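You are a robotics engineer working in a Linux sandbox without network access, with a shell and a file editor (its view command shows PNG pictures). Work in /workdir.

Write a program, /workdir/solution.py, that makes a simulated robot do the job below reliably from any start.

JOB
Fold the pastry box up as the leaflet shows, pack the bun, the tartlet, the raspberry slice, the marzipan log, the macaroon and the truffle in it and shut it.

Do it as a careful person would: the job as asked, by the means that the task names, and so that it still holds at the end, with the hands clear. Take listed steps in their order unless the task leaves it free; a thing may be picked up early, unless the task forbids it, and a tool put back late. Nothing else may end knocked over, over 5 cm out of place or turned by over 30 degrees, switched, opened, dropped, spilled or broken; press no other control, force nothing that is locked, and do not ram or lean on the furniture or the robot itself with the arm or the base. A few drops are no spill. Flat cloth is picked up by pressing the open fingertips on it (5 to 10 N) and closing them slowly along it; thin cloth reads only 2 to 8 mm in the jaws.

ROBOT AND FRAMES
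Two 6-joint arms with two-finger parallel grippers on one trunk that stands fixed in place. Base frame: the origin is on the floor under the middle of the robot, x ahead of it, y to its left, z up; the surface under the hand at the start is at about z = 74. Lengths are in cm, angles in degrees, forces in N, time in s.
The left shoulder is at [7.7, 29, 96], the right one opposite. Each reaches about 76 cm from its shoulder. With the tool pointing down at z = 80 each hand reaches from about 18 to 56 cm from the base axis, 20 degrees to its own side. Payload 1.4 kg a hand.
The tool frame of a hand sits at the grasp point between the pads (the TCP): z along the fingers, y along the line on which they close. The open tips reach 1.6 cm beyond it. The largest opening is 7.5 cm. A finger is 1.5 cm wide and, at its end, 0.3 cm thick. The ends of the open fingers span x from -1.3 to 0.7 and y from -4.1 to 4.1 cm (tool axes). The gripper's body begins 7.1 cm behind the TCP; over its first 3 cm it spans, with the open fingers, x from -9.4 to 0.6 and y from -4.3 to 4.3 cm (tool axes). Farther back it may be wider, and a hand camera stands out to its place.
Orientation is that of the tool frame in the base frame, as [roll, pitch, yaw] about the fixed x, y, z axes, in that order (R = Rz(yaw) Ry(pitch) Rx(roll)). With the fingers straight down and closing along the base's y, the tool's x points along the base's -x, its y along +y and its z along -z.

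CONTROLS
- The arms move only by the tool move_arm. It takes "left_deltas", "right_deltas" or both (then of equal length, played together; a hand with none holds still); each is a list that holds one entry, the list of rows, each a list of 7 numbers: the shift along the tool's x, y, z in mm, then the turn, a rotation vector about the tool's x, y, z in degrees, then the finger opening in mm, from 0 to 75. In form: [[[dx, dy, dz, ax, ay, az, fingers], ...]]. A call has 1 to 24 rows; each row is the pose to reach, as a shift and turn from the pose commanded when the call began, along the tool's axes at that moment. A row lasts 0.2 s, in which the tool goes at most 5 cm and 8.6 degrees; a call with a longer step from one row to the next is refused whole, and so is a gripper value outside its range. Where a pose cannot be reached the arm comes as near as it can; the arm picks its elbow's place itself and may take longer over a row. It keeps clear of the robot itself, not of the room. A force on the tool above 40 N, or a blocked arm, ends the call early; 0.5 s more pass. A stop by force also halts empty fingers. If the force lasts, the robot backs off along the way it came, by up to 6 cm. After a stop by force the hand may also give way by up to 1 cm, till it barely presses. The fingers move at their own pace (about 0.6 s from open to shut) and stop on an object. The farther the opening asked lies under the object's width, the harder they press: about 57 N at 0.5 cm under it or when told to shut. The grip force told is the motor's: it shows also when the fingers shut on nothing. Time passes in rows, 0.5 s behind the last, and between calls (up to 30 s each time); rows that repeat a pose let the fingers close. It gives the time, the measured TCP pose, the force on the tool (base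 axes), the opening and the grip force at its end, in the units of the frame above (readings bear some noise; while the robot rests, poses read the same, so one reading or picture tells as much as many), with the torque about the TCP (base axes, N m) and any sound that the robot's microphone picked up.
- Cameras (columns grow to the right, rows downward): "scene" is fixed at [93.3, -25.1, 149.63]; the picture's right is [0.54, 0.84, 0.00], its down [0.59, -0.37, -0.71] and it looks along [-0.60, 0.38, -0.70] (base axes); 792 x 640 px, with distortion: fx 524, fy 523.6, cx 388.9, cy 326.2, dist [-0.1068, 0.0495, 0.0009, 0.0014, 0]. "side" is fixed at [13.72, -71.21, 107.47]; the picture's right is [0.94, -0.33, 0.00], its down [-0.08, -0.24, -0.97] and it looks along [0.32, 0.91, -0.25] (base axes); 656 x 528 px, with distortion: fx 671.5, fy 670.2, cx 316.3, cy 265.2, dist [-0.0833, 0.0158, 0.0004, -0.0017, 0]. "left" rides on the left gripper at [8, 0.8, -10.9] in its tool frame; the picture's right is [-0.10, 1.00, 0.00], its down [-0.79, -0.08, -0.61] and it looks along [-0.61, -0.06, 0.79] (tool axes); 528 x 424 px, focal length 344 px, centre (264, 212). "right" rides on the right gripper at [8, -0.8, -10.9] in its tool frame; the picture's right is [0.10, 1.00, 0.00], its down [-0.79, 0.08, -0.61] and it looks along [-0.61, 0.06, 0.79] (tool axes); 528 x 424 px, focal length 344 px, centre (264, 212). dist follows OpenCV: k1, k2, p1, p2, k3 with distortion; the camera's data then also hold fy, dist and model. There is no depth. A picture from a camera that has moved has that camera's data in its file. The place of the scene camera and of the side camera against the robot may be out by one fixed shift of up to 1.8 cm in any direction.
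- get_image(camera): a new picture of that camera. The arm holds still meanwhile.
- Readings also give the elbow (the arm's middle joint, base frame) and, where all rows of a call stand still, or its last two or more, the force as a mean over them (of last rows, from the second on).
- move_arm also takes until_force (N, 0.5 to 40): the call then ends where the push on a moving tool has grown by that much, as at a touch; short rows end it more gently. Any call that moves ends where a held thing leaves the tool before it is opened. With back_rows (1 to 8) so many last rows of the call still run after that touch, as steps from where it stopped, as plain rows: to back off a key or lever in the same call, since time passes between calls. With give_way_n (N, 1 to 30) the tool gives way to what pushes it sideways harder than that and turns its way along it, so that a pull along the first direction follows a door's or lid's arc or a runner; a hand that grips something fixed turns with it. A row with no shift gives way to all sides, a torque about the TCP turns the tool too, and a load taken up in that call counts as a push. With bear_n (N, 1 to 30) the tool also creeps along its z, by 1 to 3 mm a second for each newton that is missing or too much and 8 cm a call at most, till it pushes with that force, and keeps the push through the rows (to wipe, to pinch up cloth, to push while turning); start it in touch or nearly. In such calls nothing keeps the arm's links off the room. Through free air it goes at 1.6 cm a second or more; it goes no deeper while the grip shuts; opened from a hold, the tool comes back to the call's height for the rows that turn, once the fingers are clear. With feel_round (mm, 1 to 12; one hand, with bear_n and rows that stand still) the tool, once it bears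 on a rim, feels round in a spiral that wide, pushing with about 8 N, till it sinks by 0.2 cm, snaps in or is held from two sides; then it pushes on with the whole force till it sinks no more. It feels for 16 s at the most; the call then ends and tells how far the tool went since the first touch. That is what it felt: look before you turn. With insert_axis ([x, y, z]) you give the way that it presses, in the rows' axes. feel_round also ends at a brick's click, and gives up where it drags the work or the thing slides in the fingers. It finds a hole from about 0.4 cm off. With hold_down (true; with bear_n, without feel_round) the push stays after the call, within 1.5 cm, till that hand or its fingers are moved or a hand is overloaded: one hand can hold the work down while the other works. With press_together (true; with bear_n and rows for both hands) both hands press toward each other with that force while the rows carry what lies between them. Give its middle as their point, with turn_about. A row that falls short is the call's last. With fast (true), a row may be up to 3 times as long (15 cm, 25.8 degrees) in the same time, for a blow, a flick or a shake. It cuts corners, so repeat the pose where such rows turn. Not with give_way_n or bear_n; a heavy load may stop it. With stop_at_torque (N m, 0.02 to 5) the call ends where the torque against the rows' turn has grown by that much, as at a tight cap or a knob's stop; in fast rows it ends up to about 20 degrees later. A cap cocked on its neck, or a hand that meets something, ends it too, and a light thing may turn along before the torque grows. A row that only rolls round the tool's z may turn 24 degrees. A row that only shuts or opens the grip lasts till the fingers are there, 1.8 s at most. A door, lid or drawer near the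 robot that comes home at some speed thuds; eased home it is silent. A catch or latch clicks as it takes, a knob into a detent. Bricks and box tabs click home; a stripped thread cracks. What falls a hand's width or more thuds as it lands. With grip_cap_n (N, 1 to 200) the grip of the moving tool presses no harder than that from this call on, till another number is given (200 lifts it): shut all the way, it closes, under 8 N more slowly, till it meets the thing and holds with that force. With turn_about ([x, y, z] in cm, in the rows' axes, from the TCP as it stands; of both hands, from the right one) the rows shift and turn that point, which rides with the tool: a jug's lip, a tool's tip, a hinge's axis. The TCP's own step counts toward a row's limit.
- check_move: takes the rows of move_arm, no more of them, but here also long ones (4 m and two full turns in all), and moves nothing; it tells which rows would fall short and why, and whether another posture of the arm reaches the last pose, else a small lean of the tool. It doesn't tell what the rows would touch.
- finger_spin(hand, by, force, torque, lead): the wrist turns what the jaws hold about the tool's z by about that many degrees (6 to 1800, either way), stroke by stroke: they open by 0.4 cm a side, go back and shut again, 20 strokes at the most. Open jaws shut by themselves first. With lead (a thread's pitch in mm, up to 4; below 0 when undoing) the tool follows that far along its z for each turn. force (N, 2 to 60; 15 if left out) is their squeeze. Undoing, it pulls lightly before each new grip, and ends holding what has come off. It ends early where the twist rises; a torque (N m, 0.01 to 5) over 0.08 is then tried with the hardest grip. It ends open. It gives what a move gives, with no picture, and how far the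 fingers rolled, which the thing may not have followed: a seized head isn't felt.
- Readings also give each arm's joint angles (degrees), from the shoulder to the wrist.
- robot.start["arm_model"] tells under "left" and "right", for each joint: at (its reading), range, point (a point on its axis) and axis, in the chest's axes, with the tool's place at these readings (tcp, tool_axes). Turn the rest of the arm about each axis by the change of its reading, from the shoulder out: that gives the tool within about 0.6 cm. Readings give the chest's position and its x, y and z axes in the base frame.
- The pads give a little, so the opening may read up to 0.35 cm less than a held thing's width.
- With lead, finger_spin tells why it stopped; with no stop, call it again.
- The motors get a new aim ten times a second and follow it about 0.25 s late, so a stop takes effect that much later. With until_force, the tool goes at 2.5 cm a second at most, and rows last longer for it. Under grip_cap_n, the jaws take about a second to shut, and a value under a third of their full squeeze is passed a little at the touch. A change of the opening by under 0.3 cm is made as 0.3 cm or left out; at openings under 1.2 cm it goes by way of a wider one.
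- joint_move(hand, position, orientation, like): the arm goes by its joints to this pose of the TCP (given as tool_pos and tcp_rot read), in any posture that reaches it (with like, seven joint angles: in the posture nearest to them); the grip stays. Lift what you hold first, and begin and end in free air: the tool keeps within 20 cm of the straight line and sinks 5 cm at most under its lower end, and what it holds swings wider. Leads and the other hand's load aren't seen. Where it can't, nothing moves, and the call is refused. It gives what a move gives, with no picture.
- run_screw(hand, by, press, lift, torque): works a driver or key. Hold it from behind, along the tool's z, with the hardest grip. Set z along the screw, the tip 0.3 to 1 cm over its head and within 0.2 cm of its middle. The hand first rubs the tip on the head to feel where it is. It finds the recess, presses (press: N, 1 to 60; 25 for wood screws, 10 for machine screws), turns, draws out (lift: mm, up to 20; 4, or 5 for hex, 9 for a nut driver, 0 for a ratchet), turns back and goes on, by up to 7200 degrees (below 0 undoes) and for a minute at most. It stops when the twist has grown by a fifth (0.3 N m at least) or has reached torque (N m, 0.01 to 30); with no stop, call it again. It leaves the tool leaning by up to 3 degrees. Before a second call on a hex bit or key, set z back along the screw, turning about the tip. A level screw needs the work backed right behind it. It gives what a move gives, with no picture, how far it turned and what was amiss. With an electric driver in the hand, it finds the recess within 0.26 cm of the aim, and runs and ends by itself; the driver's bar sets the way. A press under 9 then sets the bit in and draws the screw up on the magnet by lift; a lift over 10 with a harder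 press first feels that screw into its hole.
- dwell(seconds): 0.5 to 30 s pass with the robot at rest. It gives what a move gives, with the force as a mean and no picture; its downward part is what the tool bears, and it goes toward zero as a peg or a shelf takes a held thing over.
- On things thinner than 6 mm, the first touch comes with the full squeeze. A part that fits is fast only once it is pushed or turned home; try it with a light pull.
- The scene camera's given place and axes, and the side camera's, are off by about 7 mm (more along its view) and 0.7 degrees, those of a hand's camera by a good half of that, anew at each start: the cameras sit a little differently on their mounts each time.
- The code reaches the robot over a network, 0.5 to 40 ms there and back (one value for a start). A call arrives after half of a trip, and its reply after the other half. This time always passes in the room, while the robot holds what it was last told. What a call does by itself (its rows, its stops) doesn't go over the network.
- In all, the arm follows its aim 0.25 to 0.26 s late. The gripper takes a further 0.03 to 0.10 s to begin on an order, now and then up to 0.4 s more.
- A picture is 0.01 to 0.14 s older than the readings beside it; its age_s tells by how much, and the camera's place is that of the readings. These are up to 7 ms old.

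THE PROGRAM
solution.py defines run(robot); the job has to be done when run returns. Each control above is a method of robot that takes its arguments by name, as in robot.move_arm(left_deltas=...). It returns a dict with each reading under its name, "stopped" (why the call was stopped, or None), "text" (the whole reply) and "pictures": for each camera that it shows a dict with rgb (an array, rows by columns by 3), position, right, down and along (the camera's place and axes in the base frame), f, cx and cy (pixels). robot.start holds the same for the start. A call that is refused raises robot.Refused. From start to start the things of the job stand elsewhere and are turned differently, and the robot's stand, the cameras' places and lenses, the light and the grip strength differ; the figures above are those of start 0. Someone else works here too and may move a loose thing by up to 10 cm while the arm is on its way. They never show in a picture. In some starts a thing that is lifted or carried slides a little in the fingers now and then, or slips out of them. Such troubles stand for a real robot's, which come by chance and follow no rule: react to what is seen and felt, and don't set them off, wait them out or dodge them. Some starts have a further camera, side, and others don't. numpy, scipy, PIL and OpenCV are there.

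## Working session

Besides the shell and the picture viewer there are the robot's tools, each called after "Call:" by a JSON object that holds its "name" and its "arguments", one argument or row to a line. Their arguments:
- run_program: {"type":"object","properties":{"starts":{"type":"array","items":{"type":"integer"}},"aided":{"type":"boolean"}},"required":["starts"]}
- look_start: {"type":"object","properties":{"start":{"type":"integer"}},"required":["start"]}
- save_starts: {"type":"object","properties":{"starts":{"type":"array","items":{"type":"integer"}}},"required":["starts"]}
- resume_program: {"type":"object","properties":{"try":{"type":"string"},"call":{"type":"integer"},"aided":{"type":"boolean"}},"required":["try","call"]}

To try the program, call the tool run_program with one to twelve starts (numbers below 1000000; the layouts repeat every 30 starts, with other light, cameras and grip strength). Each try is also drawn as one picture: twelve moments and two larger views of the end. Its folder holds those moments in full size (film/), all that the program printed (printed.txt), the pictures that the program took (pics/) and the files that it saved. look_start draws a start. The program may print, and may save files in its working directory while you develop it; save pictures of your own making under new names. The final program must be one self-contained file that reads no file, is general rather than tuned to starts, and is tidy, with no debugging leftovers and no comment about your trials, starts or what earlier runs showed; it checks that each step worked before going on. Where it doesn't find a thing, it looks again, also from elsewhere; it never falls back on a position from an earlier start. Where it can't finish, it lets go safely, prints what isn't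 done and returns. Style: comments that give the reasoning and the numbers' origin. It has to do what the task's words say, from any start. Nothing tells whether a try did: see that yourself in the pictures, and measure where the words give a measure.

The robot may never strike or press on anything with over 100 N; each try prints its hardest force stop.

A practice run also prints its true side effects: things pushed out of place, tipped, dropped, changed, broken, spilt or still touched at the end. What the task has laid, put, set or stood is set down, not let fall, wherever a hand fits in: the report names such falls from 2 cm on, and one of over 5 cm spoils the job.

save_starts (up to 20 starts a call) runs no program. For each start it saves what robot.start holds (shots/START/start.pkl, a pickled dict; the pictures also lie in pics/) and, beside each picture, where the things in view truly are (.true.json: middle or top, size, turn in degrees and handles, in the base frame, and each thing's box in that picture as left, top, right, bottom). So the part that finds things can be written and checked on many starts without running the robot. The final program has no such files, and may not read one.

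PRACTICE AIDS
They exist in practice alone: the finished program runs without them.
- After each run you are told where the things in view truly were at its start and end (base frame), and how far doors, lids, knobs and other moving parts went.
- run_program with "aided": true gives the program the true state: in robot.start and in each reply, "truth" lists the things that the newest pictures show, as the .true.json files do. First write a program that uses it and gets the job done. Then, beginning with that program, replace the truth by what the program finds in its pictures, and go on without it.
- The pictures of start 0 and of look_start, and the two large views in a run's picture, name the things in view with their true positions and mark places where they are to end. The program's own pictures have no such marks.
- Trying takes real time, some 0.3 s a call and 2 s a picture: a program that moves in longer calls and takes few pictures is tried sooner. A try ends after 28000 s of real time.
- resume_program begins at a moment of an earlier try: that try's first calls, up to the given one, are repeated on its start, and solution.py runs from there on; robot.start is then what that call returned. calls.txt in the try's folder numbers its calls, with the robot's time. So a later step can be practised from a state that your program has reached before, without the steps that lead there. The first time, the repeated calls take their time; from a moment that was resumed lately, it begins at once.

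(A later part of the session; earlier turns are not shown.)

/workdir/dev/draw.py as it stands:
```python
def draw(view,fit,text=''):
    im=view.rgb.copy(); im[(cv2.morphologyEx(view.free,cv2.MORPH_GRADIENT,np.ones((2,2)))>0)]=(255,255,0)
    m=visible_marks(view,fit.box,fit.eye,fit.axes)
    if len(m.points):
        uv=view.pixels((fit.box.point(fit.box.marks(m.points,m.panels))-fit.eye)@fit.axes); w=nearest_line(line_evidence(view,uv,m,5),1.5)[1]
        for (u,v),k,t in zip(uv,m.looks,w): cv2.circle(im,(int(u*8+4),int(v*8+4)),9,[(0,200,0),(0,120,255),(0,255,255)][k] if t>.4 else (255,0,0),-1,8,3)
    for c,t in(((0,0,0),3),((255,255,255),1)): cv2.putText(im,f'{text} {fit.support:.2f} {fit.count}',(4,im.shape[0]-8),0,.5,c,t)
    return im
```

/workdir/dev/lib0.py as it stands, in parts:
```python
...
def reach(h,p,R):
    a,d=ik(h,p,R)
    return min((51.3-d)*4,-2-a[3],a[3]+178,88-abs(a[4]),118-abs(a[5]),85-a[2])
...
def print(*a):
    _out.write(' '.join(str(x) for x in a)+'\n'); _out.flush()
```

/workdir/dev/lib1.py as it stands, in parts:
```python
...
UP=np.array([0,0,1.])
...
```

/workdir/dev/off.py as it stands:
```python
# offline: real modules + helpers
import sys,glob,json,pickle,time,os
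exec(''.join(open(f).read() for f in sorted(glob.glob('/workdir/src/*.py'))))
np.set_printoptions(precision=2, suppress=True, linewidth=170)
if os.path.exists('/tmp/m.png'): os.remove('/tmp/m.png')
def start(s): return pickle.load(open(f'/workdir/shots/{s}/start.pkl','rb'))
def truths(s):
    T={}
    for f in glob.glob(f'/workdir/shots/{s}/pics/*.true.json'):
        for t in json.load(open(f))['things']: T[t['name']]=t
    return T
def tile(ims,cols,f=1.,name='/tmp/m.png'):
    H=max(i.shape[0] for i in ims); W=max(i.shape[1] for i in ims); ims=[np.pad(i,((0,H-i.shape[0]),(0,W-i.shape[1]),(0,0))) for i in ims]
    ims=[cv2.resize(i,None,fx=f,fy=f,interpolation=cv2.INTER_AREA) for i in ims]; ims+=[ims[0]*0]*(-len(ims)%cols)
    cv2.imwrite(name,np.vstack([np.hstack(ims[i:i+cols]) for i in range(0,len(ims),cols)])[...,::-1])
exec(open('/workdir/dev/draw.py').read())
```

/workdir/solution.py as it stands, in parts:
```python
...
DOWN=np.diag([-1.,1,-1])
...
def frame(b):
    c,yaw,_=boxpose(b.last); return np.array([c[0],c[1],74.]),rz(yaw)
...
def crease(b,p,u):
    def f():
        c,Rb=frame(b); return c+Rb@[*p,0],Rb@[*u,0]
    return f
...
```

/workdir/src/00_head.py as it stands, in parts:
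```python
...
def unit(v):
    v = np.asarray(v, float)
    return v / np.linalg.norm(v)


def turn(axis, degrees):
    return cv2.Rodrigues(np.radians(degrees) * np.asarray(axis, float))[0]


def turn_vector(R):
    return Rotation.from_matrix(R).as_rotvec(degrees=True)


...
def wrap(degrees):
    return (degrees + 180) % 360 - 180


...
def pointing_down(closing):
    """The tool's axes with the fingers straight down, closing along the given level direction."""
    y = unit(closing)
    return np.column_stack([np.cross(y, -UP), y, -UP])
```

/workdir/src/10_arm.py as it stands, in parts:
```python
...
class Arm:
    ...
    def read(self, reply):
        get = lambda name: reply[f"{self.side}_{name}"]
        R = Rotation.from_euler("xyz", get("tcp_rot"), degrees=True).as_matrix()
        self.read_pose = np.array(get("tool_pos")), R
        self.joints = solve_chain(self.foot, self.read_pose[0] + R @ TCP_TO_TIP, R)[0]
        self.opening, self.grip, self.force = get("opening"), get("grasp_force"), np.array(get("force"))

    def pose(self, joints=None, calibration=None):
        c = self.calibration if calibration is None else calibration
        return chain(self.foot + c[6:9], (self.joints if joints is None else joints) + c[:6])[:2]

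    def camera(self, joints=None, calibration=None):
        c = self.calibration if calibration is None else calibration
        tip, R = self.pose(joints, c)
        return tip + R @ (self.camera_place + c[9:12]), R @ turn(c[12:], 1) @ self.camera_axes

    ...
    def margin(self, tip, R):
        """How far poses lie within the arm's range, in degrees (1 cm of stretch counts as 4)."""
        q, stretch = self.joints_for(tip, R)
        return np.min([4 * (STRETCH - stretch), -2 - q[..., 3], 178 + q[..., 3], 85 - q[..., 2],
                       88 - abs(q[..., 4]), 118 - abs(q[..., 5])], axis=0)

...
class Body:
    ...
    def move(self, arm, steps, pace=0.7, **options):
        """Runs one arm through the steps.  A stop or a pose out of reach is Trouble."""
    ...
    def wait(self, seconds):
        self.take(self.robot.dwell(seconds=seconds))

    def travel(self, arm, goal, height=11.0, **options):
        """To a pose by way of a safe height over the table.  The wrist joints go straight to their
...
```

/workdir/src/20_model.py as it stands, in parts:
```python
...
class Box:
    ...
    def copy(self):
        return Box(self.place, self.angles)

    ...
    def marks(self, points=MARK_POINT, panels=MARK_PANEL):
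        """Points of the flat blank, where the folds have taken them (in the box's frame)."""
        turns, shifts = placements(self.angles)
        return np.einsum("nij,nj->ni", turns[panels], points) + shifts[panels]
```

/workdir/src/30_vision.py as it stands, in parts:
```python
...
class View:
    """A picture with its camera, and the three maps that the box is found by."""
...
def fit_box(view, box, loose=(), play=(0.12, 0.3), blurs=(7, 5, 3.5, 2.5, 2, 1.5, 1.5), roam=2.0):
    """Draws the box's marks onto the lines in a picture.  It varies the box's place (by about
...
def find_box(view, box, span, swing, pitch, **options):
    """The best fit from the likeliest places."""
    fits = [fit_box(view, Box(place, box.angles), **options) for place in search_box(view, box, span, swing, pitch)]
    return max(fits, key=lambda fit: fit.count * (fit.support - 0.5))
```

View /tmp/m.png

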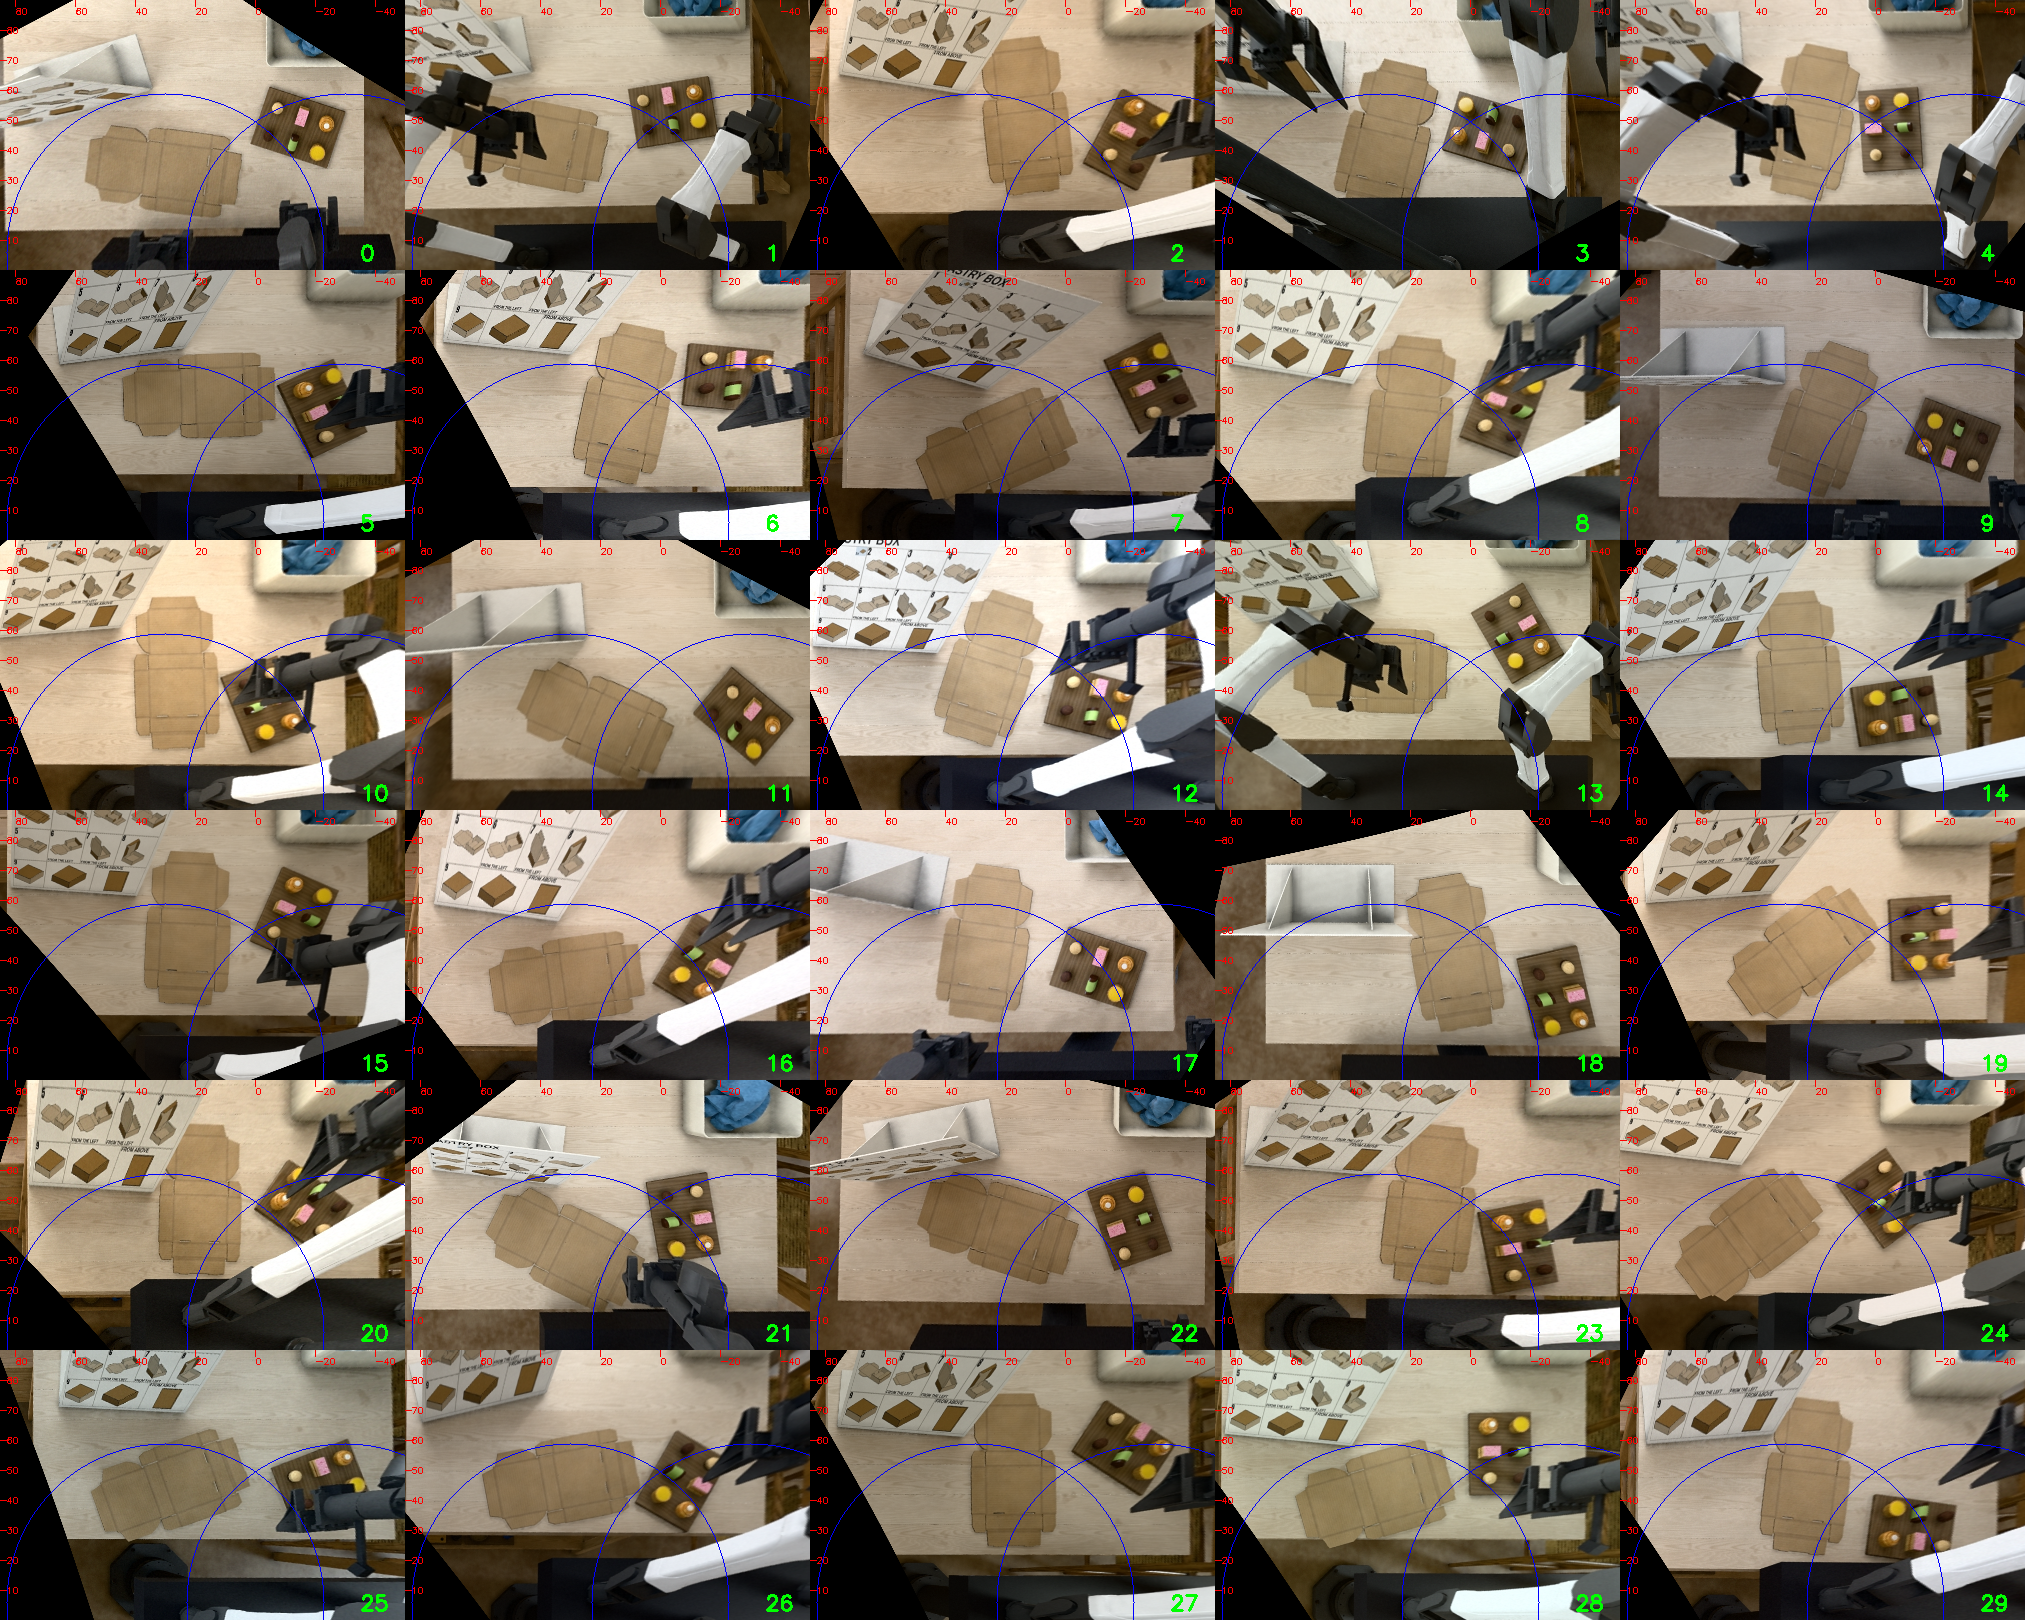

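```bash
cd /workdir; cat > src/40_calibrate.py <<'E'
# ------------------------------------------------------------------------------------- calibration

# The joints read up to 5 degrees off, which puts the fingertips 2 cm out.  The flat blank is a good
# target: each picture of it tells where the camera truly was, and a few postures tell the offsets.
REPEAT = np.repeat([0.07, 0.2], 3)      # cm and degrees that the joints' play leaves unexplained


def solve_calibration(arm, sights, place, doubt):
    """The calibration and the blank's place (known within `doubt`) that best explain the sights,
    each of which is a view and its fit.  Also gives each sight's misfit in standard deviations."""
    spread = np.r_[CALIBRATION_SPREAD, doubt]
    weights = [np.linalg.cholesky(np.linalg.inv(np.linalg.inv(fit.information[3:9, 3:9] + 1e-3 * np.eye(6))
                                                + np.diag(REPEAT ** 2))).T for _, fit in sights]

    def misfits(x):
        box, rows = Box(place + x[15:]), []
        for (view, fit), weight in zip(sights, weights):
            eye, axes = arm.camera(view.joints, x[:15])
            R = fit.box.R @ box.R.T
            eye, axes = fit.box.origin + R @ (eye - box.origin), R @ axes
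            shift = eye - fit.eye + 16 * (axes - fit.axes)[:, 2]
            rows.append(weight @ np.r_[shift, turn_vector(axes @ fit.axes.T)])
        return np.array(rows)

    x, trust = np.r_[arm.calibration, 0, 0, 0], np.ones(len(sights))
    for round_ in range(6):
        r = misfits(x)
        if round_ > 1:                                    # a picture that was misread loses its say
            trust = 1 / (1 + (r ** 2).mean(1) / 6)
        J = np.array([((misfits(x + 0.01 * e) - r) * trust[:, None]).ravel() / 0.01 for e in np.eye(18)]).T
        x -= np.linalg.solve(J.T @ J + np.diag(spread ** -2.0), J.T @ (r * trust[:, None]).ravel() + x / spread ** 2)
    return x[:15], place + x[15:], np.sqrt((misfits(x) ** 2).mean(1))


def sight_of_blank(view, box, known):
    """Where the camera stood over the flat blank.  Until the calibration is `known`, that takes a search."""
    if known:
        fit = fit_box(view, box, play=(0.8, 2), roam=0.01)
        if fit.support > 0.75:
            return fit
    fit = find_box(view, box, 5, 10, 0.7, play=(1, 3))
    R = box.R @ fit.box.R.T                               # the same sight, with the blank back in its place
    return fit._replace(box=box, eye=box.origin + R @ (fit.eye - fit.box.origin), axes=R @ fit.axes)


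def calibration_steps(arm, over):
    """Poses above a point of the table that differ in each wrist joint and in reach."""
    out = unit((over - arm.foot) * [1, 1, 0])
    side = np.cross(UP, out)
    for spin, lean_out, lean_side, ahead, aside, height in (
            (0, 0, 0, 0, 0, 15), (50, 28, 0, 4, -5, 12), (100, 0, -24, -3, 4, 11), (95, 0, 20, 0, -5, 11),
            (30, -14, 0, -5, 5, 11), (-35, 22, 22, 3, -6, 10), (-100, 0, 24, -3, -3, 11), (-95, 10, -20, 2, 5, 11),
            (-10, 0, -26, -2, 6, 12)):
        R = turn(side, -lean_out) @ turn(out, -lean_side) @ turn(UP, spin) @ pointing_down(side)
        step = Step(over + ahead * out + aside * side + height * UP, R, 7.5)
        if arm.margin(step.tip, R) > 3:
            yield step
E
cat > dev/t3.py <<'E'
exec(open('/workdir/dev/off.py').read())
rng=np.random.default_rng(0)
for s in (13,25,26):
    L=pickle.load(open(f'runs/020_start{s}/log.pkl','rb')); last=None; sights=[]
    t=truths(s)['pastry box']; box=Box((*t['centre'][:2],t['yaw'])); t0=time.time()
    arm=Arm('left',start(s))
    for tag,r,cmd in L:
        if 'left_tool_pos' in r: arm.read(r)
        if 'left' in (r.get('pictures') or {}):
            v=View(r['pictures']['left'],arm); fit=sight_of_blank(v,box,len(sights)>2)
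            if fit.support>.7: sights.append((v,fit))
            if len(sights) in(3,6,12): arm.calibration=solve_calibration(arm,sights,box.place,[.01]*3)[0]
    c,p,m=solve_calibration(arm,sights,box.place,[.01]*3); print(s,len(sights),round(time.time()-t0),c,'\n',np.sort(m)[::4],np.sort([f.support for v,f in sights])[::6])
    for k in range(4):
        sub=[sights[i] for i in rng.choice(len(sights),9,replace=False)]; c2,p2,_=solve_calibration(arm,sub,box.place,[.01]*3)
        E=[]
        for v,f in sights:
            a,A=arm.pose(v.joints,c); b,B=arm.pose(v.joints,c2); E.append([*(a-b),*turn_vector(A@B.T)])
        print('  ',np.sqrt((np.array(E)**2).mean(0)))
E
python dev/t3.py
```

```text
13 44 5 [ 0.64 -0.23  0.64  3.99 -0.72 -2.37  1.93 -0.31 -0.56  0.26  0.53 -0.5   0.24 -0.13 -0.09] 
 [0.26 0.48 0.52 0.59 0.64 0.7  0.74 0.77 0.81 0.93 1.08] [0.83 0.87 0.88 0.9  0.91 0.92 0.93 0.96]
   [0.06 0.03 0.12 0.01 0.04 0.05]
   [0.02 0.04 0.09 0.08 0.06 0.03]
   [0.12 0.04 0.02 0.07 0.09 0.03]
   [0.04 0.05 0.23 0.14 0.04 0.06]
25 44 5 [-0.03 -0.18  0.54 -0.92 -1.18  5.26 -0.01  0.62 -0.11  0.33  0.36 -0.19 -0.2   0.   -0.13] 
 [0.42 0.61 0.76 0.79 0.85 0.92 0.96 1.03 1.17 1.29 1.47] [0.82 0.88 0.9  0.91 0.92 0.93 0.94 0.95]
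   [0.08 0.04 0.17 0.08 0.2  0.01]
   [0.03 0.06 0.05 0.08 0.09 0.16]
   [0.03 0.03 0.02 0.21 0.06 0.08]
   [0.04 0.02 0.24 0.27 0.09 0.09]
26 44 5 [-0.4  -0.5   0.89 -0.37  0.92 -2.19  0.27 -0.15 -0.18  0.26  0.41 -0.24  0.42  0.02 -0.06] 
 [0.35 0.48 0.59 0.63 0.68 0.71 0.77 0.84 0.92 1.05 1.21] [0.88 0.9  0.91 0.92 0.93 0.94 0.95 0.96]
   [0.06 0.02 0.12 0.02 0.05 0.01]
   [0.05 0.09 0.22 0.17 0.25 0.12]
   [0.03 0.04 0.14 0.15 0.19 0.09]
   [0.05 0.07 0.25 0.02 0.07 0.  ]
```

```bash
cd /workdir; ls runs/019_start13 runs/019_start13/pics | head -30; head -8 runs/019_start13/calls.txt | cut -c1-200; python - <<'E'
import pickle
L=pickle.load(open('runs/019_start13/log.pkl','rb'))
print(len(L)); print([t for t,_,_ in L[:8]])
r=L[20][1]; print(r['text'][:1500]); print([t['name'] for t in r['truth']]); print(r['truth'][3])
E
wc -l runs/019_start13/calls.txt
```

```text
runs/019_start13:
calls.txt
film
film.png
log.pkl
out.txt
pics
printed.txt
solution.py

runs/019_start13/pics:
000_left.json
000_left.png
000_right.json
000_right.png
000_scene.json
000_scene.png
000_side.json
000_side.png
009_left.json
009_left.png
052_left.json
052_left.png
090_left.json
090_left.png
100_left.json
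100_left.png
110_left.json
110_left.png
120_left.json
1 2.2 s move_arm
2 4.7 s move_arm
3 5.9 s move_arm
4 8.0 s move_arm
5 10.6 s move_arm
6 13.5 s move_arm
7 13.5 s get_image
8 16.7 s move_arm
101
['', '', '', '', '', '', 'pic left ', '']
t: 48.1
left_tool_pos: [52.68, 27.5, 75.4]
left_tcp_rot: [178.9, 0.6, 87.3]
left_force: [5.4, -1.5, 21.9]
left_mean force: [-1.11, -0.28, 22.27]
left_wrist_torque: [0.23, 0.81, 0.13]
left_opening: 4.62
left_grasp_force: 12.8
left_joint angles: [8.3, 56.1, 0.0, 74.1, 48.6, 89.5, -84.4]
left_elbow: [29.7, 26.6, 110.68]
right_tool_pos: [25.19, -35.01, 99.88]
right_tcp_rot: [-179.8, 0.3, -179.9]
right_force: [0.8, -0.9, 1.0]
right_mean force: [0.67, -0.73, 0.43]
right_wrist_torque: [0.01, -0.06, 0.02]
right_opening: 7.5
right_grasp_force: 0.0
right_joint angles: [-11.9, -6.9, 0.0, 106.7, 79.9, 90.1, -12.0]
right_elbow: [4.9, -29.8, 122.2]
left joints allow a turn about the tool's z of: [30.0, -210.0]
chest position: [-0.03, -0.01, 96.01]
chest axes: [[1.0, 0.0, 0.0004], [0.0, 1.0, 0.0002], [-0.0004, -0.0002, 1.0]]
['pastry box', 'bun', 'pastry box inside', 'tartlet', 'raspberry slice', 'marzipan log', 'macaroon', 'truffle', 'pastry box right side', 'pastry box right back ear', 'pastry box right front ear', 'pastry box back wall', 'pastry box front wall', 'pastry box wall top', 'pastry box inner wall', 'pastry box right lid wing']
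{'name': 'tartlet', 'centre': [48.4, -17.3, 75.6], 'size': [5.0, 5.0, 1.6], 'yaw': 120.0, 'tilt': 0, 'foot_top_z': [74.8, 76.4]}
101 runs/019_start13/calls.txt
```

```bash
cd /workdir; cat > dev/wrap.py <<'E'

# ================= dev only =================
import pickle, base64, time, traceback
np.set_printoptions(precision=2, suppress=True, linewidth=200)
_out=open('out.txt','w')
def say(*a):
    _out.write(' '.join(str(x) for x in a)+'\n'); _out.flush()
SHORT={'front wall':'F','wall top':'T','inner wall':'I','back wall':'B','lid':'L','lid flap':'LF','right side':'rS','left side':'lS','right front ear':'rFE','left front ear':'lFE','right back ear':'rBE','left back ear':'lBE','right lid wing':'rW','left lid wing':'lW'}
class Logged:
    def __init__(s,robot,n0=0):
        s.r=robot; s.start=robot.start; s.Refused=robot.Refused; s.n=n0; s.log=[]; s.T={}; s.shown={}; s.job=None; s.marks={}; s.verbose=True; s.see(robot.start)
    def see(s,rep):
        t=rep.get('truth') or []
        for x in (t if isinstance(t,list) else t['things']): s.T[x['name']]=x
    def __getattr__(s,name):
        def call(**k):
            rep=getattr(s.r,name)(**k); s.n+=1; s.see(rep); j=s.job
            st=None if j is None or getattr(j,'box',None) is None else dict(place=j.box.place.copy(),angles=dict(j.box.angles),cal=[j.left.calibration.copy(),j.right.calibration.copy()])
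            s.log.append((s.n,name,k,dict(rep),st,dict(s.T)))
            if name!='get_image':
                odd=[l for l in rep['text'].split('\n') if l and not l.startswith(('t:','left_','right_','chest','left joints allow','right joints allow','stops so far'))]
                if odd: say('   NOTE',s.n,odd)
                if s.verbose and j is not None and getattr(j,'box',None) is not None:
                    if name=='move_arm': s.sides=[h for h in('left','right') if h+'_deltas' in k]
                    for h in getattr(s,'sides',['left']):
                        arm=getattr(j,h); arm.read(rep); s.line(arm,rep)
            return rep
        return call
    def box(s):
        t=s.T['pastry box']; b=Box((*t['centre'][:2],t['yaw']))
        for n in NAMES[1:]: b.angles[n]=s.T.get('pastry box '+n,{}).get('now',0.)
        return b
    def line(s,arm,rep):
        b=s.box() if 'pastry box' in s.T else s.job.box; tip,R=arm.pose(); p=(tip-b.origin)@b.R; ch=[]
        if 'pastry box' in s.T:
            for n in NAMES[1:]:
                if abs(b.angles[n]-s.shown.get(n,0))>.7: ch.append(f'{SHORT[n]}={b.angles[n]:.0f}'); s.shown[n]=b.angles[n]
            t=s.T['pastry box']; pl=np.r_[b.place,t['tilt']]
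            if np.abs(pl-s.shown.get('pl',0)).max()>.25: ch.append('@%.1f,%.1f,%.1f t%.0f'%tuple(pl)); s.shown['pl']=pl
        z=b.R.T@R[:,2]; f=b.R.T@np.array(rep.get(arm.side+'_mean force',arm.force))
        say(f"{s.n} {arm.side[0]} {p[0]:.1f},{p[1]:.1f},{p[2]:.2f} z{np.degrees(np.arcsin(z[0])):.0f},{np.degrees(np.arcsin(z[1])):.0f} o{arm.opening:.2f} g{arm.grip:.0f} f{f[0]:.0f},{f[1]:.0f},{f[2]:.0f}",*ch)
    def mark(s,name):
        j=s.job; say('== MARK',name,s.n)
        s.marks[name]=(s.n,pickle.dumps(dict(T=s.T,arms=[{k:getattr(a,k) for k in('calibration','aim','aim_opening')} for a in(j.left,j.right)],box=(j.box.place,j.box.angles),extra={k:v for k,v in j.__dict__.items() if k in getattr(j,'KEEP',())})))
def true_look(job,*a,pic=True):
    if pic: job.robot.get_image(camera='left')
    job.box=job.robot.box()
def true_calibrate(job,arm):
    job.robot.verbose=False; box=job.robot.box(); sights=[]; over=np.array([np.clip(box.place[0],31,45),box.place[1] if arm.side=='left' else min(box.place[1],12),TABLE])
    for step in calibration_steps(arm,over):
        job.travel(arm,step); v=View(job.robot.get_image(camera=arm.side)['pictures'][arm.side],arm); fit=sight_of_blank(v,box,len(sights)>2)
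        if fit.support>.7:
            sights.append((v,fit)); arm.calibration,_,m=solve_calibration(arm,sights,box.place,[.01]*3)
    say('cal',arm.side,arm.calibration,m); job.robot.verbose=True
def run(robot):
    r=Logged(robot,RESUME[0] if RESUME else 0); job=(Job if 'Job' in globals() else Body)(r); r.job=job
    if RESUME:
        d=pickle.loads(base64.b64decode(RESUME[1])); r.T={**d['T'],**r.T}
        for a,x in zip((job.left,job.right),d['arms']): a.__dict__.update(x)
        job.box=Box(*d['box']); job.__dict__.update(d['extra'])
    try: main(job)
    except Exception: say(traceback.format_exc()[-900:])
    finally: pickle.dump(r.log,open('log.pkl','wb')); pickle.dump(r.marks,open('marks.pkl','wb'))
E
cat > dev/build.py <<'E'
import sys,glob,pickle,base64
src=''.join(open(f).read() for f in sorted(glob.glob('/workdir/src/*.py')))
res=None
if len(sys.argv)>2:
    d=glob.glob(f'/workdir/runs/{sys.argv[2]}*')[0]; n,b=pickle.load(open(d+'/marks.pkl','rb'))[sys.argv[3]]; res=(n,base64.b64encode(b).decode()); print('resume',d.split('/')[-1],n)
code=src+open('/workdir/dev/wrap.py').read()+f'\nRESUME={res!r}\n'+open(f'/workdir/dev/{sys.argv[1]}.py').read()
compile(code,'s','exec'); open('/workdir/solution.py','w').write(code)
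E
cat > src/50_fold.py <<'E'
# ----------------------------------------------------------------------------------------- folding

FREE_GRIP = 200                  # the cap that lifts the cap


class Hinge:
    """Poses about a crease, in the box's frame.  The flat flap lies along `out` from `point`; the
    hand closes across the crease, with its outer finger on the flap's side."""

    def __init__(self, point, out, flip):
        self.point, self.out, self.flip = np.array(point, float), np.array(out, float), flip
        self.axis = np.cross(self.out, UP)

    def step(self, u, z, roll, opening, anchor=0.0, press=0.0, share=None):
        """The hand rolled so that its outer finger rises.  The point that lies u outward of the crease
        and z above it is the inner tip (anchor -1), the outer one (1) or between; `share` says the same
        of where the hand presses down."""
        R = turn(self.axis, roll) @ pointing_down(self.flip * self.out)
        half = self.flip * R[:, 1] * opening / 2
        tip = self.point + u * self.out + z * UP - anchor * half
        return Step(tip, R, opening, -press * UP, tip + (anchor if share is None else share) * half * (1 + 0.4 / max(opening, 2)))

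    def gripping(self, angle, opening, depth=1.3, shift=0.0, press=0.0):
        """The hand lined up with the flap at this angle, its tips `depth` from the crease."""
        step = self.step(shift + depth * cos(angle), depth * sin(angle), angle - 90, opening, press=press)
        return step._replace(at=self.point)


def act(job, arm, steps, pace=0.7, **options):
    job.move(arm, [job.box.step(step) for step in steps], pace, **options)


def approach(job, arm, step, **options):
    job.travel(arm, job.box.step(step), **options)


def pinch_up(job, arm, hinge, length, top=48, angle=0.0, press=20):
    """Lifts a flap that lies on the table.  The inner tip holds the blank down just inside the crease,
    the outer one squeezes on the flap's edge, and the hand rolls about the inner one.  The fingers keep
    closing, so that the inner tip's friction keeps up the squeeze."""
    inner = min(length * cos(angle) + 0.85 - 7.5, -0.9)
    approach(job, arm, hinge.step(inner, 2, -2.3, 7.5, -1), grip_cap_n=FREE_GRIP)
    act(job, arm, [hinge.step(inner, HALF_CARD, -2.3, 7.5, -1), hinge.step(inner, HALF_CARD, -2.3, 7.5, -1, press, -0.3)], 0.2)
    act(job, arm, [hinge.step(-0.9, HALF_CARD, -3, length + 0.9, -1, press, -0.3)] * 3, grip_cap_n=18)
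    rolls = [(0.1, 0.9, 0.6), (0.25, 0.6, 0.3), (0.45, 0.3, 0.0), (0.7, 0.2, -0.3), (1, 0.2, -0.6)]
    for share, inside, spare in rolls:
        step = hinge.step(-inside, HALF_CARD + 0.3 * sin(share * top), share * top, length + inside, -1, press)
        act(job, arm, [step._replace(opening=length + spare)], 0.25)
    job.wait(6)
    loose = length + 1.5
    act(job, arm, [step._replace(opening=loose)] * 2 + [hinge.step(-0.4, 0.8, top, loose, -1), hinge.step(-1.5, 2, 0, 7.5, -1)], grip_cap_n=FREE_GRIP)


def overfold(job, arm, hinge, length, angle, top=141, hold=8):
    """Takes a raised flap by its faces and folds it far past its aim, since it springs back by 40 %.
    Pressing down at the crease keeps the rest of the box from tipping up."""
    first, shift = np.clip(angle, 75, 90), length * cos(angle) / 3
    act(job, arm, [hinge.gripping(first, 7.5, shift=shift)])
    act(job, arm, [hinge.gripping(first, 0, shift=shift)] * 4)
    act(job, arm, [hinge.gripping(a, 0, press=7) for a in np.linspace(first, top, 6)])
    job.wait(hold)
    rest = 0.62 * (top - 6)
    act(job, arm, [hinge.gripping(a, 0, press=3) for a in np.linspace(top, rest, 4)] + [hinge.gripping(rest, 4)] * 3
        + [hinge.gripping(rest, 4, 6.3), hinge.gripping(90, 4, 9)])


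def ear_step(sx, sy, flip, angle, z, opening, loaded=False):
    corner, along = np.array([9.15 * sx, 7.82 * sy, 0]), turn(UP, angle * sx * sy) @ (sy * Y)
    R = pointing_down(flip * np.cross(UP, along))
    tip = corner + along * (2.2 if flip > 0 else 4.6) + z * UP
    return Step(tip, R, opening, -3 * UP, corner, 0.6 * sy * X) if loaded else Step(tip, R, opening)


def fold_ear(job, arm, sx, sy, flip, top=142, hold=8):
    pose = lambda *a: ear_step(sx, sy, flip, *a)
    approach(job, arm, pose(0, 7, 3))
    act(job, arm, [pose(0, 1.1, 3)] + [pose(0, 1.1, 0)] * 3)
    act(job, arm, [pose(a, 1.1, 0, True) for a in np.linspace(0, top, 22)])
    job.wait(hold)
    rest = 0.62 * (top - 6)
    act(job, arm, [pose(a, 1.1, 0, True) for a in np.linspace(top, rest, 8)] + [pose(rest, 1.1, 2)] * 3 + [pose(rest, 9, 2)])


def drag(job, arm, places, grip=(0, 0, 0), closing=Y, press=14):
    """Slides the box through the places under the open fingertips, which grip card better than the table does."""
    R, grip = pointing_down(closing), np.array(grip, float)
    on = lambda z, force=None: Step(grip + (HALF_CARD + z) * UP, R, 7.5, force)
    approach(job, arm, on(2))
    act(job, arm, [on(0), on(0, -press * UP)], 0.2)
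    steps, last = [], job.box.place
    for place in places:
        way = np.r_[(place - last)[:2], 0]
        force = press * (0.5 * way / (np.linalg.norm(way) + 0.3) - UP)
        count = int(max(np.linalg.norm(way) / 0.9, abs(place[2] - last[2]) / 2.5)) + 1
        steps += [Box(last + (place - last) * k / count).step(on(0))._replace(force=force) for k in range(1, count + 1)]
        last = place
    job.move(arm, steps)
    job.box.place = last
    act(job, arm, [on(0, -press * UP), on(0), on(9)], 0.4)
E
cat > dev/x1.py <<'E'
def worst(job,arm,steps): return min(arm.margin(*job.box.step(s)[:2]) for s in steps)
def best_hinge(job,arm,p,u):
    hs=[Hinge(p,u,f) for f in(1,-1)]; sc=[worst(job,arm,[h.step(2,0,0,7.5),h.step(0,0,48,4.5,-1),h.gripping(75,0),h.gripping(141,0)]) for h in hs]
    say('flip',np.round(sc)); return hs[int(np.argmax(sc))]
def sides_and_ears(job):
    L=job.left; r=job.robot
    for n,sx in(('right side',1),('left side',-1)):
        say('==',n); h=best_hinge(job,L,(9.15*sx,0,0),(sx,0,0))
        for k in range(3):
            pinch_up(job,L,h,4.8,angle=job.box.angles[n]); true_look(job,pic=False)
            if job.box.angles[n]>18: break
        overfold(job,L,h,4.8,job.box.angles[n]); true_look(job); r.mark(n)
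    for sx,sy in((1,1),(-1,1),(-1,-1),(1,-1)):
        sc=[worst(job,L,[ear_step(sx,sy,f,a,1,0) for a in np.linspace(0,142,12)]) for f in(1,-1)]; say('== ear',sx,sy,np.round(sc))
        fold_ear(job,L,sx,sy,(1,-1)[int(np.argmax(sc))]); true_look(job)
    r.mark('ears')
def main(job):
    L=job.left; r=job.robot; job.box=r.box()
    job.travel(job.right,Step(np.array([25,-35,98.]),DOWN,7.5))
    true_calibrate(job,L); r.mark('cal')
    drag(job,L,[np.array([39,27,0.])]); true_look(job)
    sides_and_ears(job); r.get_image(camera='scene')
E
python dev/build.py x1
```

```text
(no output)
```

Call:
{"name": "run_program", "arguments": {
  "starts": [13],
  "aided": true
}}

```text
start 13: the program ran to its end; ended at 38 s after 22 calls; force stops 1, the hardest at 40 N; side effects: gift is still touched; picture: runs/021_start13/film.png
truly, at the start (base frame, cm): pastry box middle [45.7, 24.9, 74.1], turned -1.0 degrees; bun middle [53.2, -25.6, 75.8], turned 120.0 degrees; pastry box inside top [45.7, 25.0, 74.3], turned -1.0 degrees; tartlet middle [48.4, -17.3, 75.6], turned 120.0 degrees; raspberry slice middle [60.6, -21.3, 75.7], turned 120.0 degrees; marzipan log middle [55.7, -13.0, 75.9], turned 120.0 degrees; macaroon middle [67.9, -17.0, 75.9], turned 120.0 degrees; truffle middle [63.1, -8.7, 75.9], turned 120.0 degrees; pastry box left front ear middle [33.9, 14.4, 74.1], turned to -0.0 degrees (shut 90.0, open 0.0); pastry box inner wall middle [45.3, 8.9, 74.1], turned to -0.0 degrees (shut 90.0, open 0.0); pastry box wall top middle [45.3, 11.5, 74.1], turned to -0.0 degrees (shut 90.0, open 0.0); pastry box front wall middle [45.4, 14.3, 74.1], turned to -0.0 degrees (shut 90.0, open 0.0); pastry box left side middle [34.1, 25.2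, 74.1], turned to 0.0 degrees (shut 90.0, open 0.0); pastry box right front ear middle [57.0, 13.8, 74.1], turned to -0.0 degrees (shut 90.0, open 0.0); pastry box left back ear middle [34.4, 35.7, 74.1], turned to 0.0 degrees (shut 90.0, open 0.0); pastry box right side middle [57.2, 24.6, 74.1], turned to 0.0 degrees (shut 90.0, open 0.0)
truly, at the end (base frame, cm): pastry box middle [44.1, 25.2, 74.1], turned -2.0 degrees; bun middle [53.2, -25.6, 75.8], turned 120.0 degrees; pastry box inside top [44.1, 25.3, 74.3], turned -2.0 degrees; tartlet middle [48.4, -17.3, 75.6], turned 120.0 degrees; raspberry slice middle [60.6, -21.3, 75.7], turned 120.0 degrees; marzipan log middle [55.7, -13.0, 75.9], turned 120.0 degrees; macaroon middle [67.9, -17.0, 75.9], turned 120.0 degrees; truffle middle [63.1, -8.7, 75.9], turned 120.0 degrees; pastry box back wall middle [44.5, 35.7, 74.1], turned to 0.0 degrees (shut 90.0, open 0.0); pastry box front wall middle [43.7, 14.6, 74.2], turned to 0.1 degrees (shut 90.0, open 0.0); pastry box left side middle [32.6, 25.6, 74.2], turned to 0.1 degrees (shut 90.0, open 0.0); pastry box right side middle [55.7, 24.7, 74.2], turned to 0.1 degrees (shut 90.0, open 0.0); pastry box wall top middle [43.6, 11.9, 74.2], turned to -0.0 degrees (shut 90.0, open 0.0); pastry box left back ear middle [33.0, 36.1, 74.2], turned to 0.1 degrees (shut 90.0, open 0.0); pastry box right back ear middle [56.0, 35.3, 74.2], turned to 0.1 degrees (shut 90.0, open 0.0); pastry box left front ear middle [32.2, 14.8, 74.2], turned to 0.0 degrees (shut 90.0, open 0.0)
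truly, parts that move: pastry box left front ear turns from 90 (shut) to 0 (open) degrees: -0 at the start, -0 to -0 on the way, 0 at the end; pastry box inner wall turns from 90 (shut) to 0 (open) degrees: -0 at the start, -0 to -0 on the way, -0 at the end; pastry box wall top turns from 90 (shut) to 0 (open) degrees: -0 at the start, -0 to -0 on the way, -0 at the end; pastry box front wall turns from 90 (shut) to 0 (open) degrees: -0 at the start, -0 to 0.1 on the way, 0.1 at the end; pastry box left side turns from 90 (shut) to 0 (open) degrees: 0 at the start, 0 to 0.1 on the way, 0.1 at the end; pastry box right front ear turns from 90 (shut) to 0 (open) degrees: -0 at the start, -0 to -0 on the way, 0 at the end; pastry box left back ear turns from 90 (shut) to 0 (open) degrees: 0 at the start, 0 to 0.1 on the way, 0.1 at the end; pastry box right side turns from 90 (shut) to 0 (open) degrees: 0 at the start, 0 to 0.1 on the way, 0.1 at the end
```

```bash
cd /workdir; cat runs/021*/out.txt
```

```text
1 r -19.4,-60.4,23.73 z0,-0 o7.50 g0 f1,-1,1 @45.7,24.9,-1.0 t0
cal left [ 0.83 -0.04  0.56  3.8  -0.64 -2.69  1.8  -0.46 -0.41  0.24  0.51 -0.47  0.26  0.07 -0.08] [0.84 1.61 0.57 0.39 0.77 0.7  0.58 0.5  0.39]
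== MARK cal 19
20 l 0.3,0.0,2.51 z0,0 o7.50 g0 f0,0,0
21 l 0.1,0.1,-0.41 z0,0 o7.50 g0 f6,-1,12
   NOTE 22 ['stopped in row 5 (left hand): the force on the tool passed its limit at 40 N (the readings are from after the stop); the commanded pose is now the measured one']
22 l -0.3,0.1,-0.13 z-2,0 o7.50 g0 f0,0,2 @44.1,25.2,-2.0 t0
Traceback (most recent call last):
  File "solution.py", line 790, in run
    try: main(job)
         ~~~~^^^^^
  File "solution.py", line 815, in main
    drag(job,L,[np.array([39,27,0.])]); true_look(job)
    ~~~~^^^^^^^^^^^^^^^^^^^^^^^^^^^^^^
  File "solution.py", line 727, in drag
    job.move(arm, steps)
    ~~~~~~~~^^^^^^^^^^^^
  File "solution.py", line 221, in move
    raise Trouble(reply["stopped"] or f"the {arm.side} hand fell short of a pose")
<run_path>.Trouble: stopped in row 5 (left hand): the force on the tool passed its limit at 40 N (the readings are from after the stop); the commanded pose is now the measured one
```

```bash
cd /workdir; python - <<'E'
import pickle,numpy as np
np.set_printoptions(precision=1,suppress=True,linewidth=150)
L=pickle.load(open('runs/021_start13/log.pkl','rb'))
for n,name,k,rep,st,T in L[-3:]:
    print(n,np.array(k['left_deltas'][0])[-8:] if n==21 else np.array(k['left_deltas'][0])[:8]); print(rep['text'][:330])
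E
sed -n 1,12p runs/019*/out.txt
```

```text
20 [[ -0.1   0.1  -1.    0.1  -0.4   0.1  75. ]
 [ -6.3 -10.   -0.6   5.2  -0.4  -3.2  75. ]
 [-12.7 -19.8  -1.7  10.3  -0.4  -6.4  75. ]
 [-19.6 -28.7  -5.2  15.5  -0.2  -9.7  75. ]
 [-26.8 -37.1  -9.6  20.6   0.1 -12.9  75. ]
 [-34.2 -45.5 -13.8  25.7   0.5 -16.2  75. ]
 [-33.6 -65.1  25.2  25.7   0.5 -16.2  75. ]
 [-33.  -84.6  64.1  25.7   0.5 -16.2  75. ]]
t: 35.0
left_tool_pos: [46.06, 24.58, 78.6]
left_tcp_rot: [179.9, 4.8, -179.3]
left_force: [0.2, 0.4, 0.5]
left_wrist_torque: [0.06, 0.11, -0.03]
left_opening: 7.5
left_grasp_force: 0.1
left_joint angles: [7.2, 44.6, 0.0, 87.4, 43.3, 90.8, 7.8]
left_elbow: [26.39, 27.4, 114.8]
right_tool_pos: [25.23, -35.06, 99.48]
right_tcp_rot
21 [[ 0.5 -0.   6.7  0.   0.   0.  75. ]
 [ 0.9 -0.  13.3  0.   0.   0.  75. ]
 [ 1.4 -0.  20.   0.   0.   0.  75. ]
 [ 4.5  0.6 27.5 -0.1  0.4  0.  75. ]
 [ 7.5  1.1 35.1 -0.3  0.9  0.  75. ]
 [10.5  1.7 42.6 -0.4  1.3  0.  75. ]
 [13.5  2.3 50.1 -0.6  1.7  0.  75. ]]
t: 36.9
left_tool_pos: [45.85, 24.63, 75.66]
left_tcp_rot: [179.8, 4.4, -179.3]
left_force: [5.8, -1.5, 11.7]
left_wrist_torque: [-0.08, 0.28, 0.03]
left_opening: 7.5
left_grasp_force: 0.0
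left_joint angles: [7.1, 47.9, 0.0, 88.8, 38.9, 90.8, 7.8]
left_elbow: [27.4, 27.29, 113.69]
right_tool_pos: [25.23, -35.06, 99.47]
right_tcp
22 [[ 21.1   5.6  -1.2  -1.    4.    0.1  75. ]
 [ 42.3  11.2  -2.4  -2.    8.1   0.3  75. ]
 [ 63.4  16.8  -3.6  -3.   12.1   0.4  75. ]
 [ 71.4  19.5  -5.4  -3.   12.    0.3  75. ]
 [ 79.4  22.2  -7.   -2.9  11.9   0.1  75. ]
 [ 87.4  24.8  -8.7  -2.9  11.8   0.   75. ]
 [ 95.4  27.5 -10.3  -2.9  11.7  -0.1  75. ]
 [103.3  30.1 -11.9  -2.9  11.6  -0.2  75. ]]
t: 38.3
left_tool_pos: [43.98, 24.98, 75.86]
left_tcp_rot: [179.8, 2.2, -178.8]
left_force: [0.3, 0.3, 1.6]
left_wrist_torque: [-0.03, -0.01, -0.02]
left_opening: 7.5
left_grasp_force: 0.0
left_joint angles: [6.8, 46.0, 0.0, 92.3, 39.5, 90.5, 8.1]
left_elbow: [26.79, 27.49, 114.4]
right_tool_pos: [25.24, -35.08, 99.47]
right_tcp
press     tip [ 0.24 -0.09 -0.06] z [ 0.01  0.   -1.  ] o 7.5 g 0.0 F [ 1.12 -1.08 12.1 ] T [0.18 0.05 0.  ] [None] [45.7, 24.9, 74.1] -1.0 0
dragged   tip [-1.03  1.44 -0.09] z [-0.06  0.02 -1.  ] o 7.5 g 0.0 F [ 6.51 -1.96 11.3 ] T [-0.22  0.01  0.09] [None] [40.3, 28.3, 74.1] -3.0 0
up        tip [0.47 0.91 8.95] z [-0.01  0.01 -1.  ] o 7.5 g 0.0 F [ 0.38  0.42 -1.  ] T [ 0.06 -0.01 -0.04] [None] [40.3, 28.3, 74.1] -3.0 0
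== right side sg 1 5 5 call 7
level 0.3 0.29
close    A 5.09 -0.16 B 0.59 -0.24 roll 0.6 o 4.5 g 15.7 F -3 23 ang [0.1] 40.6 28.3 -3.0
roll 9   A 4.67 0.46 B 0.25 -0.16 roll 7.7 o 4.46 g 13.9 F 4 25 ang [7.9] 40.6 28.3 -3.0
roll 17  A 4.22 1.20 B -0.06 -0.04 roll 15.8 o 4.46 g 13.9 F 4 28 ang [16.4] 40.6 28.3 -3.0
held     A 4.23 1.24 B -0.06 0.00 roll 15.8 o 4.46 g 13.7 F 3 26 ang [16.4] 40.6 28.3 -3.0
back     A 7.70 2.01 B 0.20 1.91 roll 0.5 o 7.5 g 0.0 F -10 0 ang [2.8] 40.6 28.3 -3.0
close    A 5.30 -0.16 B 0.68 -0.24 roll 0.8 o 4.62 g 12.8 F 5 22 ang [2.9] 41.1 28.3 -3.0
roll 15  A 4.53 1.02 B 0.07 -0.07 roll 13.4 o 4.59 g 11.3 F 3 26 ang [15.5] 41.1 28.3 -3.0
```

```bash
cd /workdir; python - <<'E'
s=open('src/50_fold.py').read()
s=s[:s.index('def drag(')]+'''def slide(job, arm, hinge, places):
    """Takes the box by a standing side wall and slides it through the places."""
    approach(job, arm, hinge.gripping(90, 4, 8))
    act(job, arm, [hinge.gripping(90, 4, 1.6)] + [hinge.gripping(90, 0, 1.6)] * 3)
    steps, last = [], job.box.place
    for place in places:
        count = int(max(np.linalg.norm((place - last)[:2]) / 1.5, abs(place[2] - last[2]) / 4)) + 1
        steps += [Box(last + (place - last) * k / count).step(hinge.gripping(90, 0, 1.6)) for k in range(1, count + 1)]
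        last = place
    job.move(arm, steps)
    job.box.place = last
    act(job, arm, [hinge.gripping(90, 3, 1.6)] * 2 + [hinge.gripping(90, 3, 9)])
'''
open('src/50_fold.py','w').write(s)
E
cat > dev/x1.py <<'E'
def worst(job,arm,steps): return min(arm.margin(*job.box.step(s)[:2]) for s in steps)
def best_hinge(job,arm,p,u):
    hs=[Hinge(p,u,f) for f in(1,-1)]; sc=[worst(job,arm,[h.step(2,0,0,7.5),h.step(0,0,48,4.5,-1),h.gripping(75,0),h.gripping(141,0)]) for h in hs]
    say('flip',np.round(sc)); return hs[int(np.argmax(sc))]
def side(job,n,sx):
    L=job.left; r=job.robot
    say('==',n); h=best_hinge(job,L,(9.15*sx,0,0),(sx,0,0))
    for k in range(3):
        pinch_up(job,L,h,4.8,angle=job.box.angles[n]); true_look(job,pic=False)
        if job.box.angles[n]>18: break
    overfold(job,L,h,4.8,job.box.angles[n]); true_look(job); r.mark(n); return h
def ears(job):
    L=job.left; r=job.robot
    for sx,sy in((1,1),(-1,1),(-1,-1),(1,-1)):
        sc=[worst(job,L,[ear_step(sx,sy,f,a,1,0) for a in np.linspace(0,142,12)]) for f in(1,-1)]; say('== ear',sx,sy,np.round(sc))
        fold_ear(job,L,sx,sy,(1,-1)[int(np.argmax(sc))]); true_look(job)
    r.mark('ears')
def begin(job):
    job.box=job.robot.box(); job.travel(job.right,Step(np.array([25,-35,98.]),DOWN,7.5))
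    true_calibrate(job,job.left); job.robot.mark('cal')
#MAIN
def main(job):
    L=job.left
    h=side(job,'left side',-1); slide(job,L,h,[np.array([37,29,0.])]); true_look(job)
    side(job,'right side',1); ears(job); job.robot.get_image(camera='scene')
E
python dev/build.py x1 021 cal
```

```text
resume 021_start13 19
```

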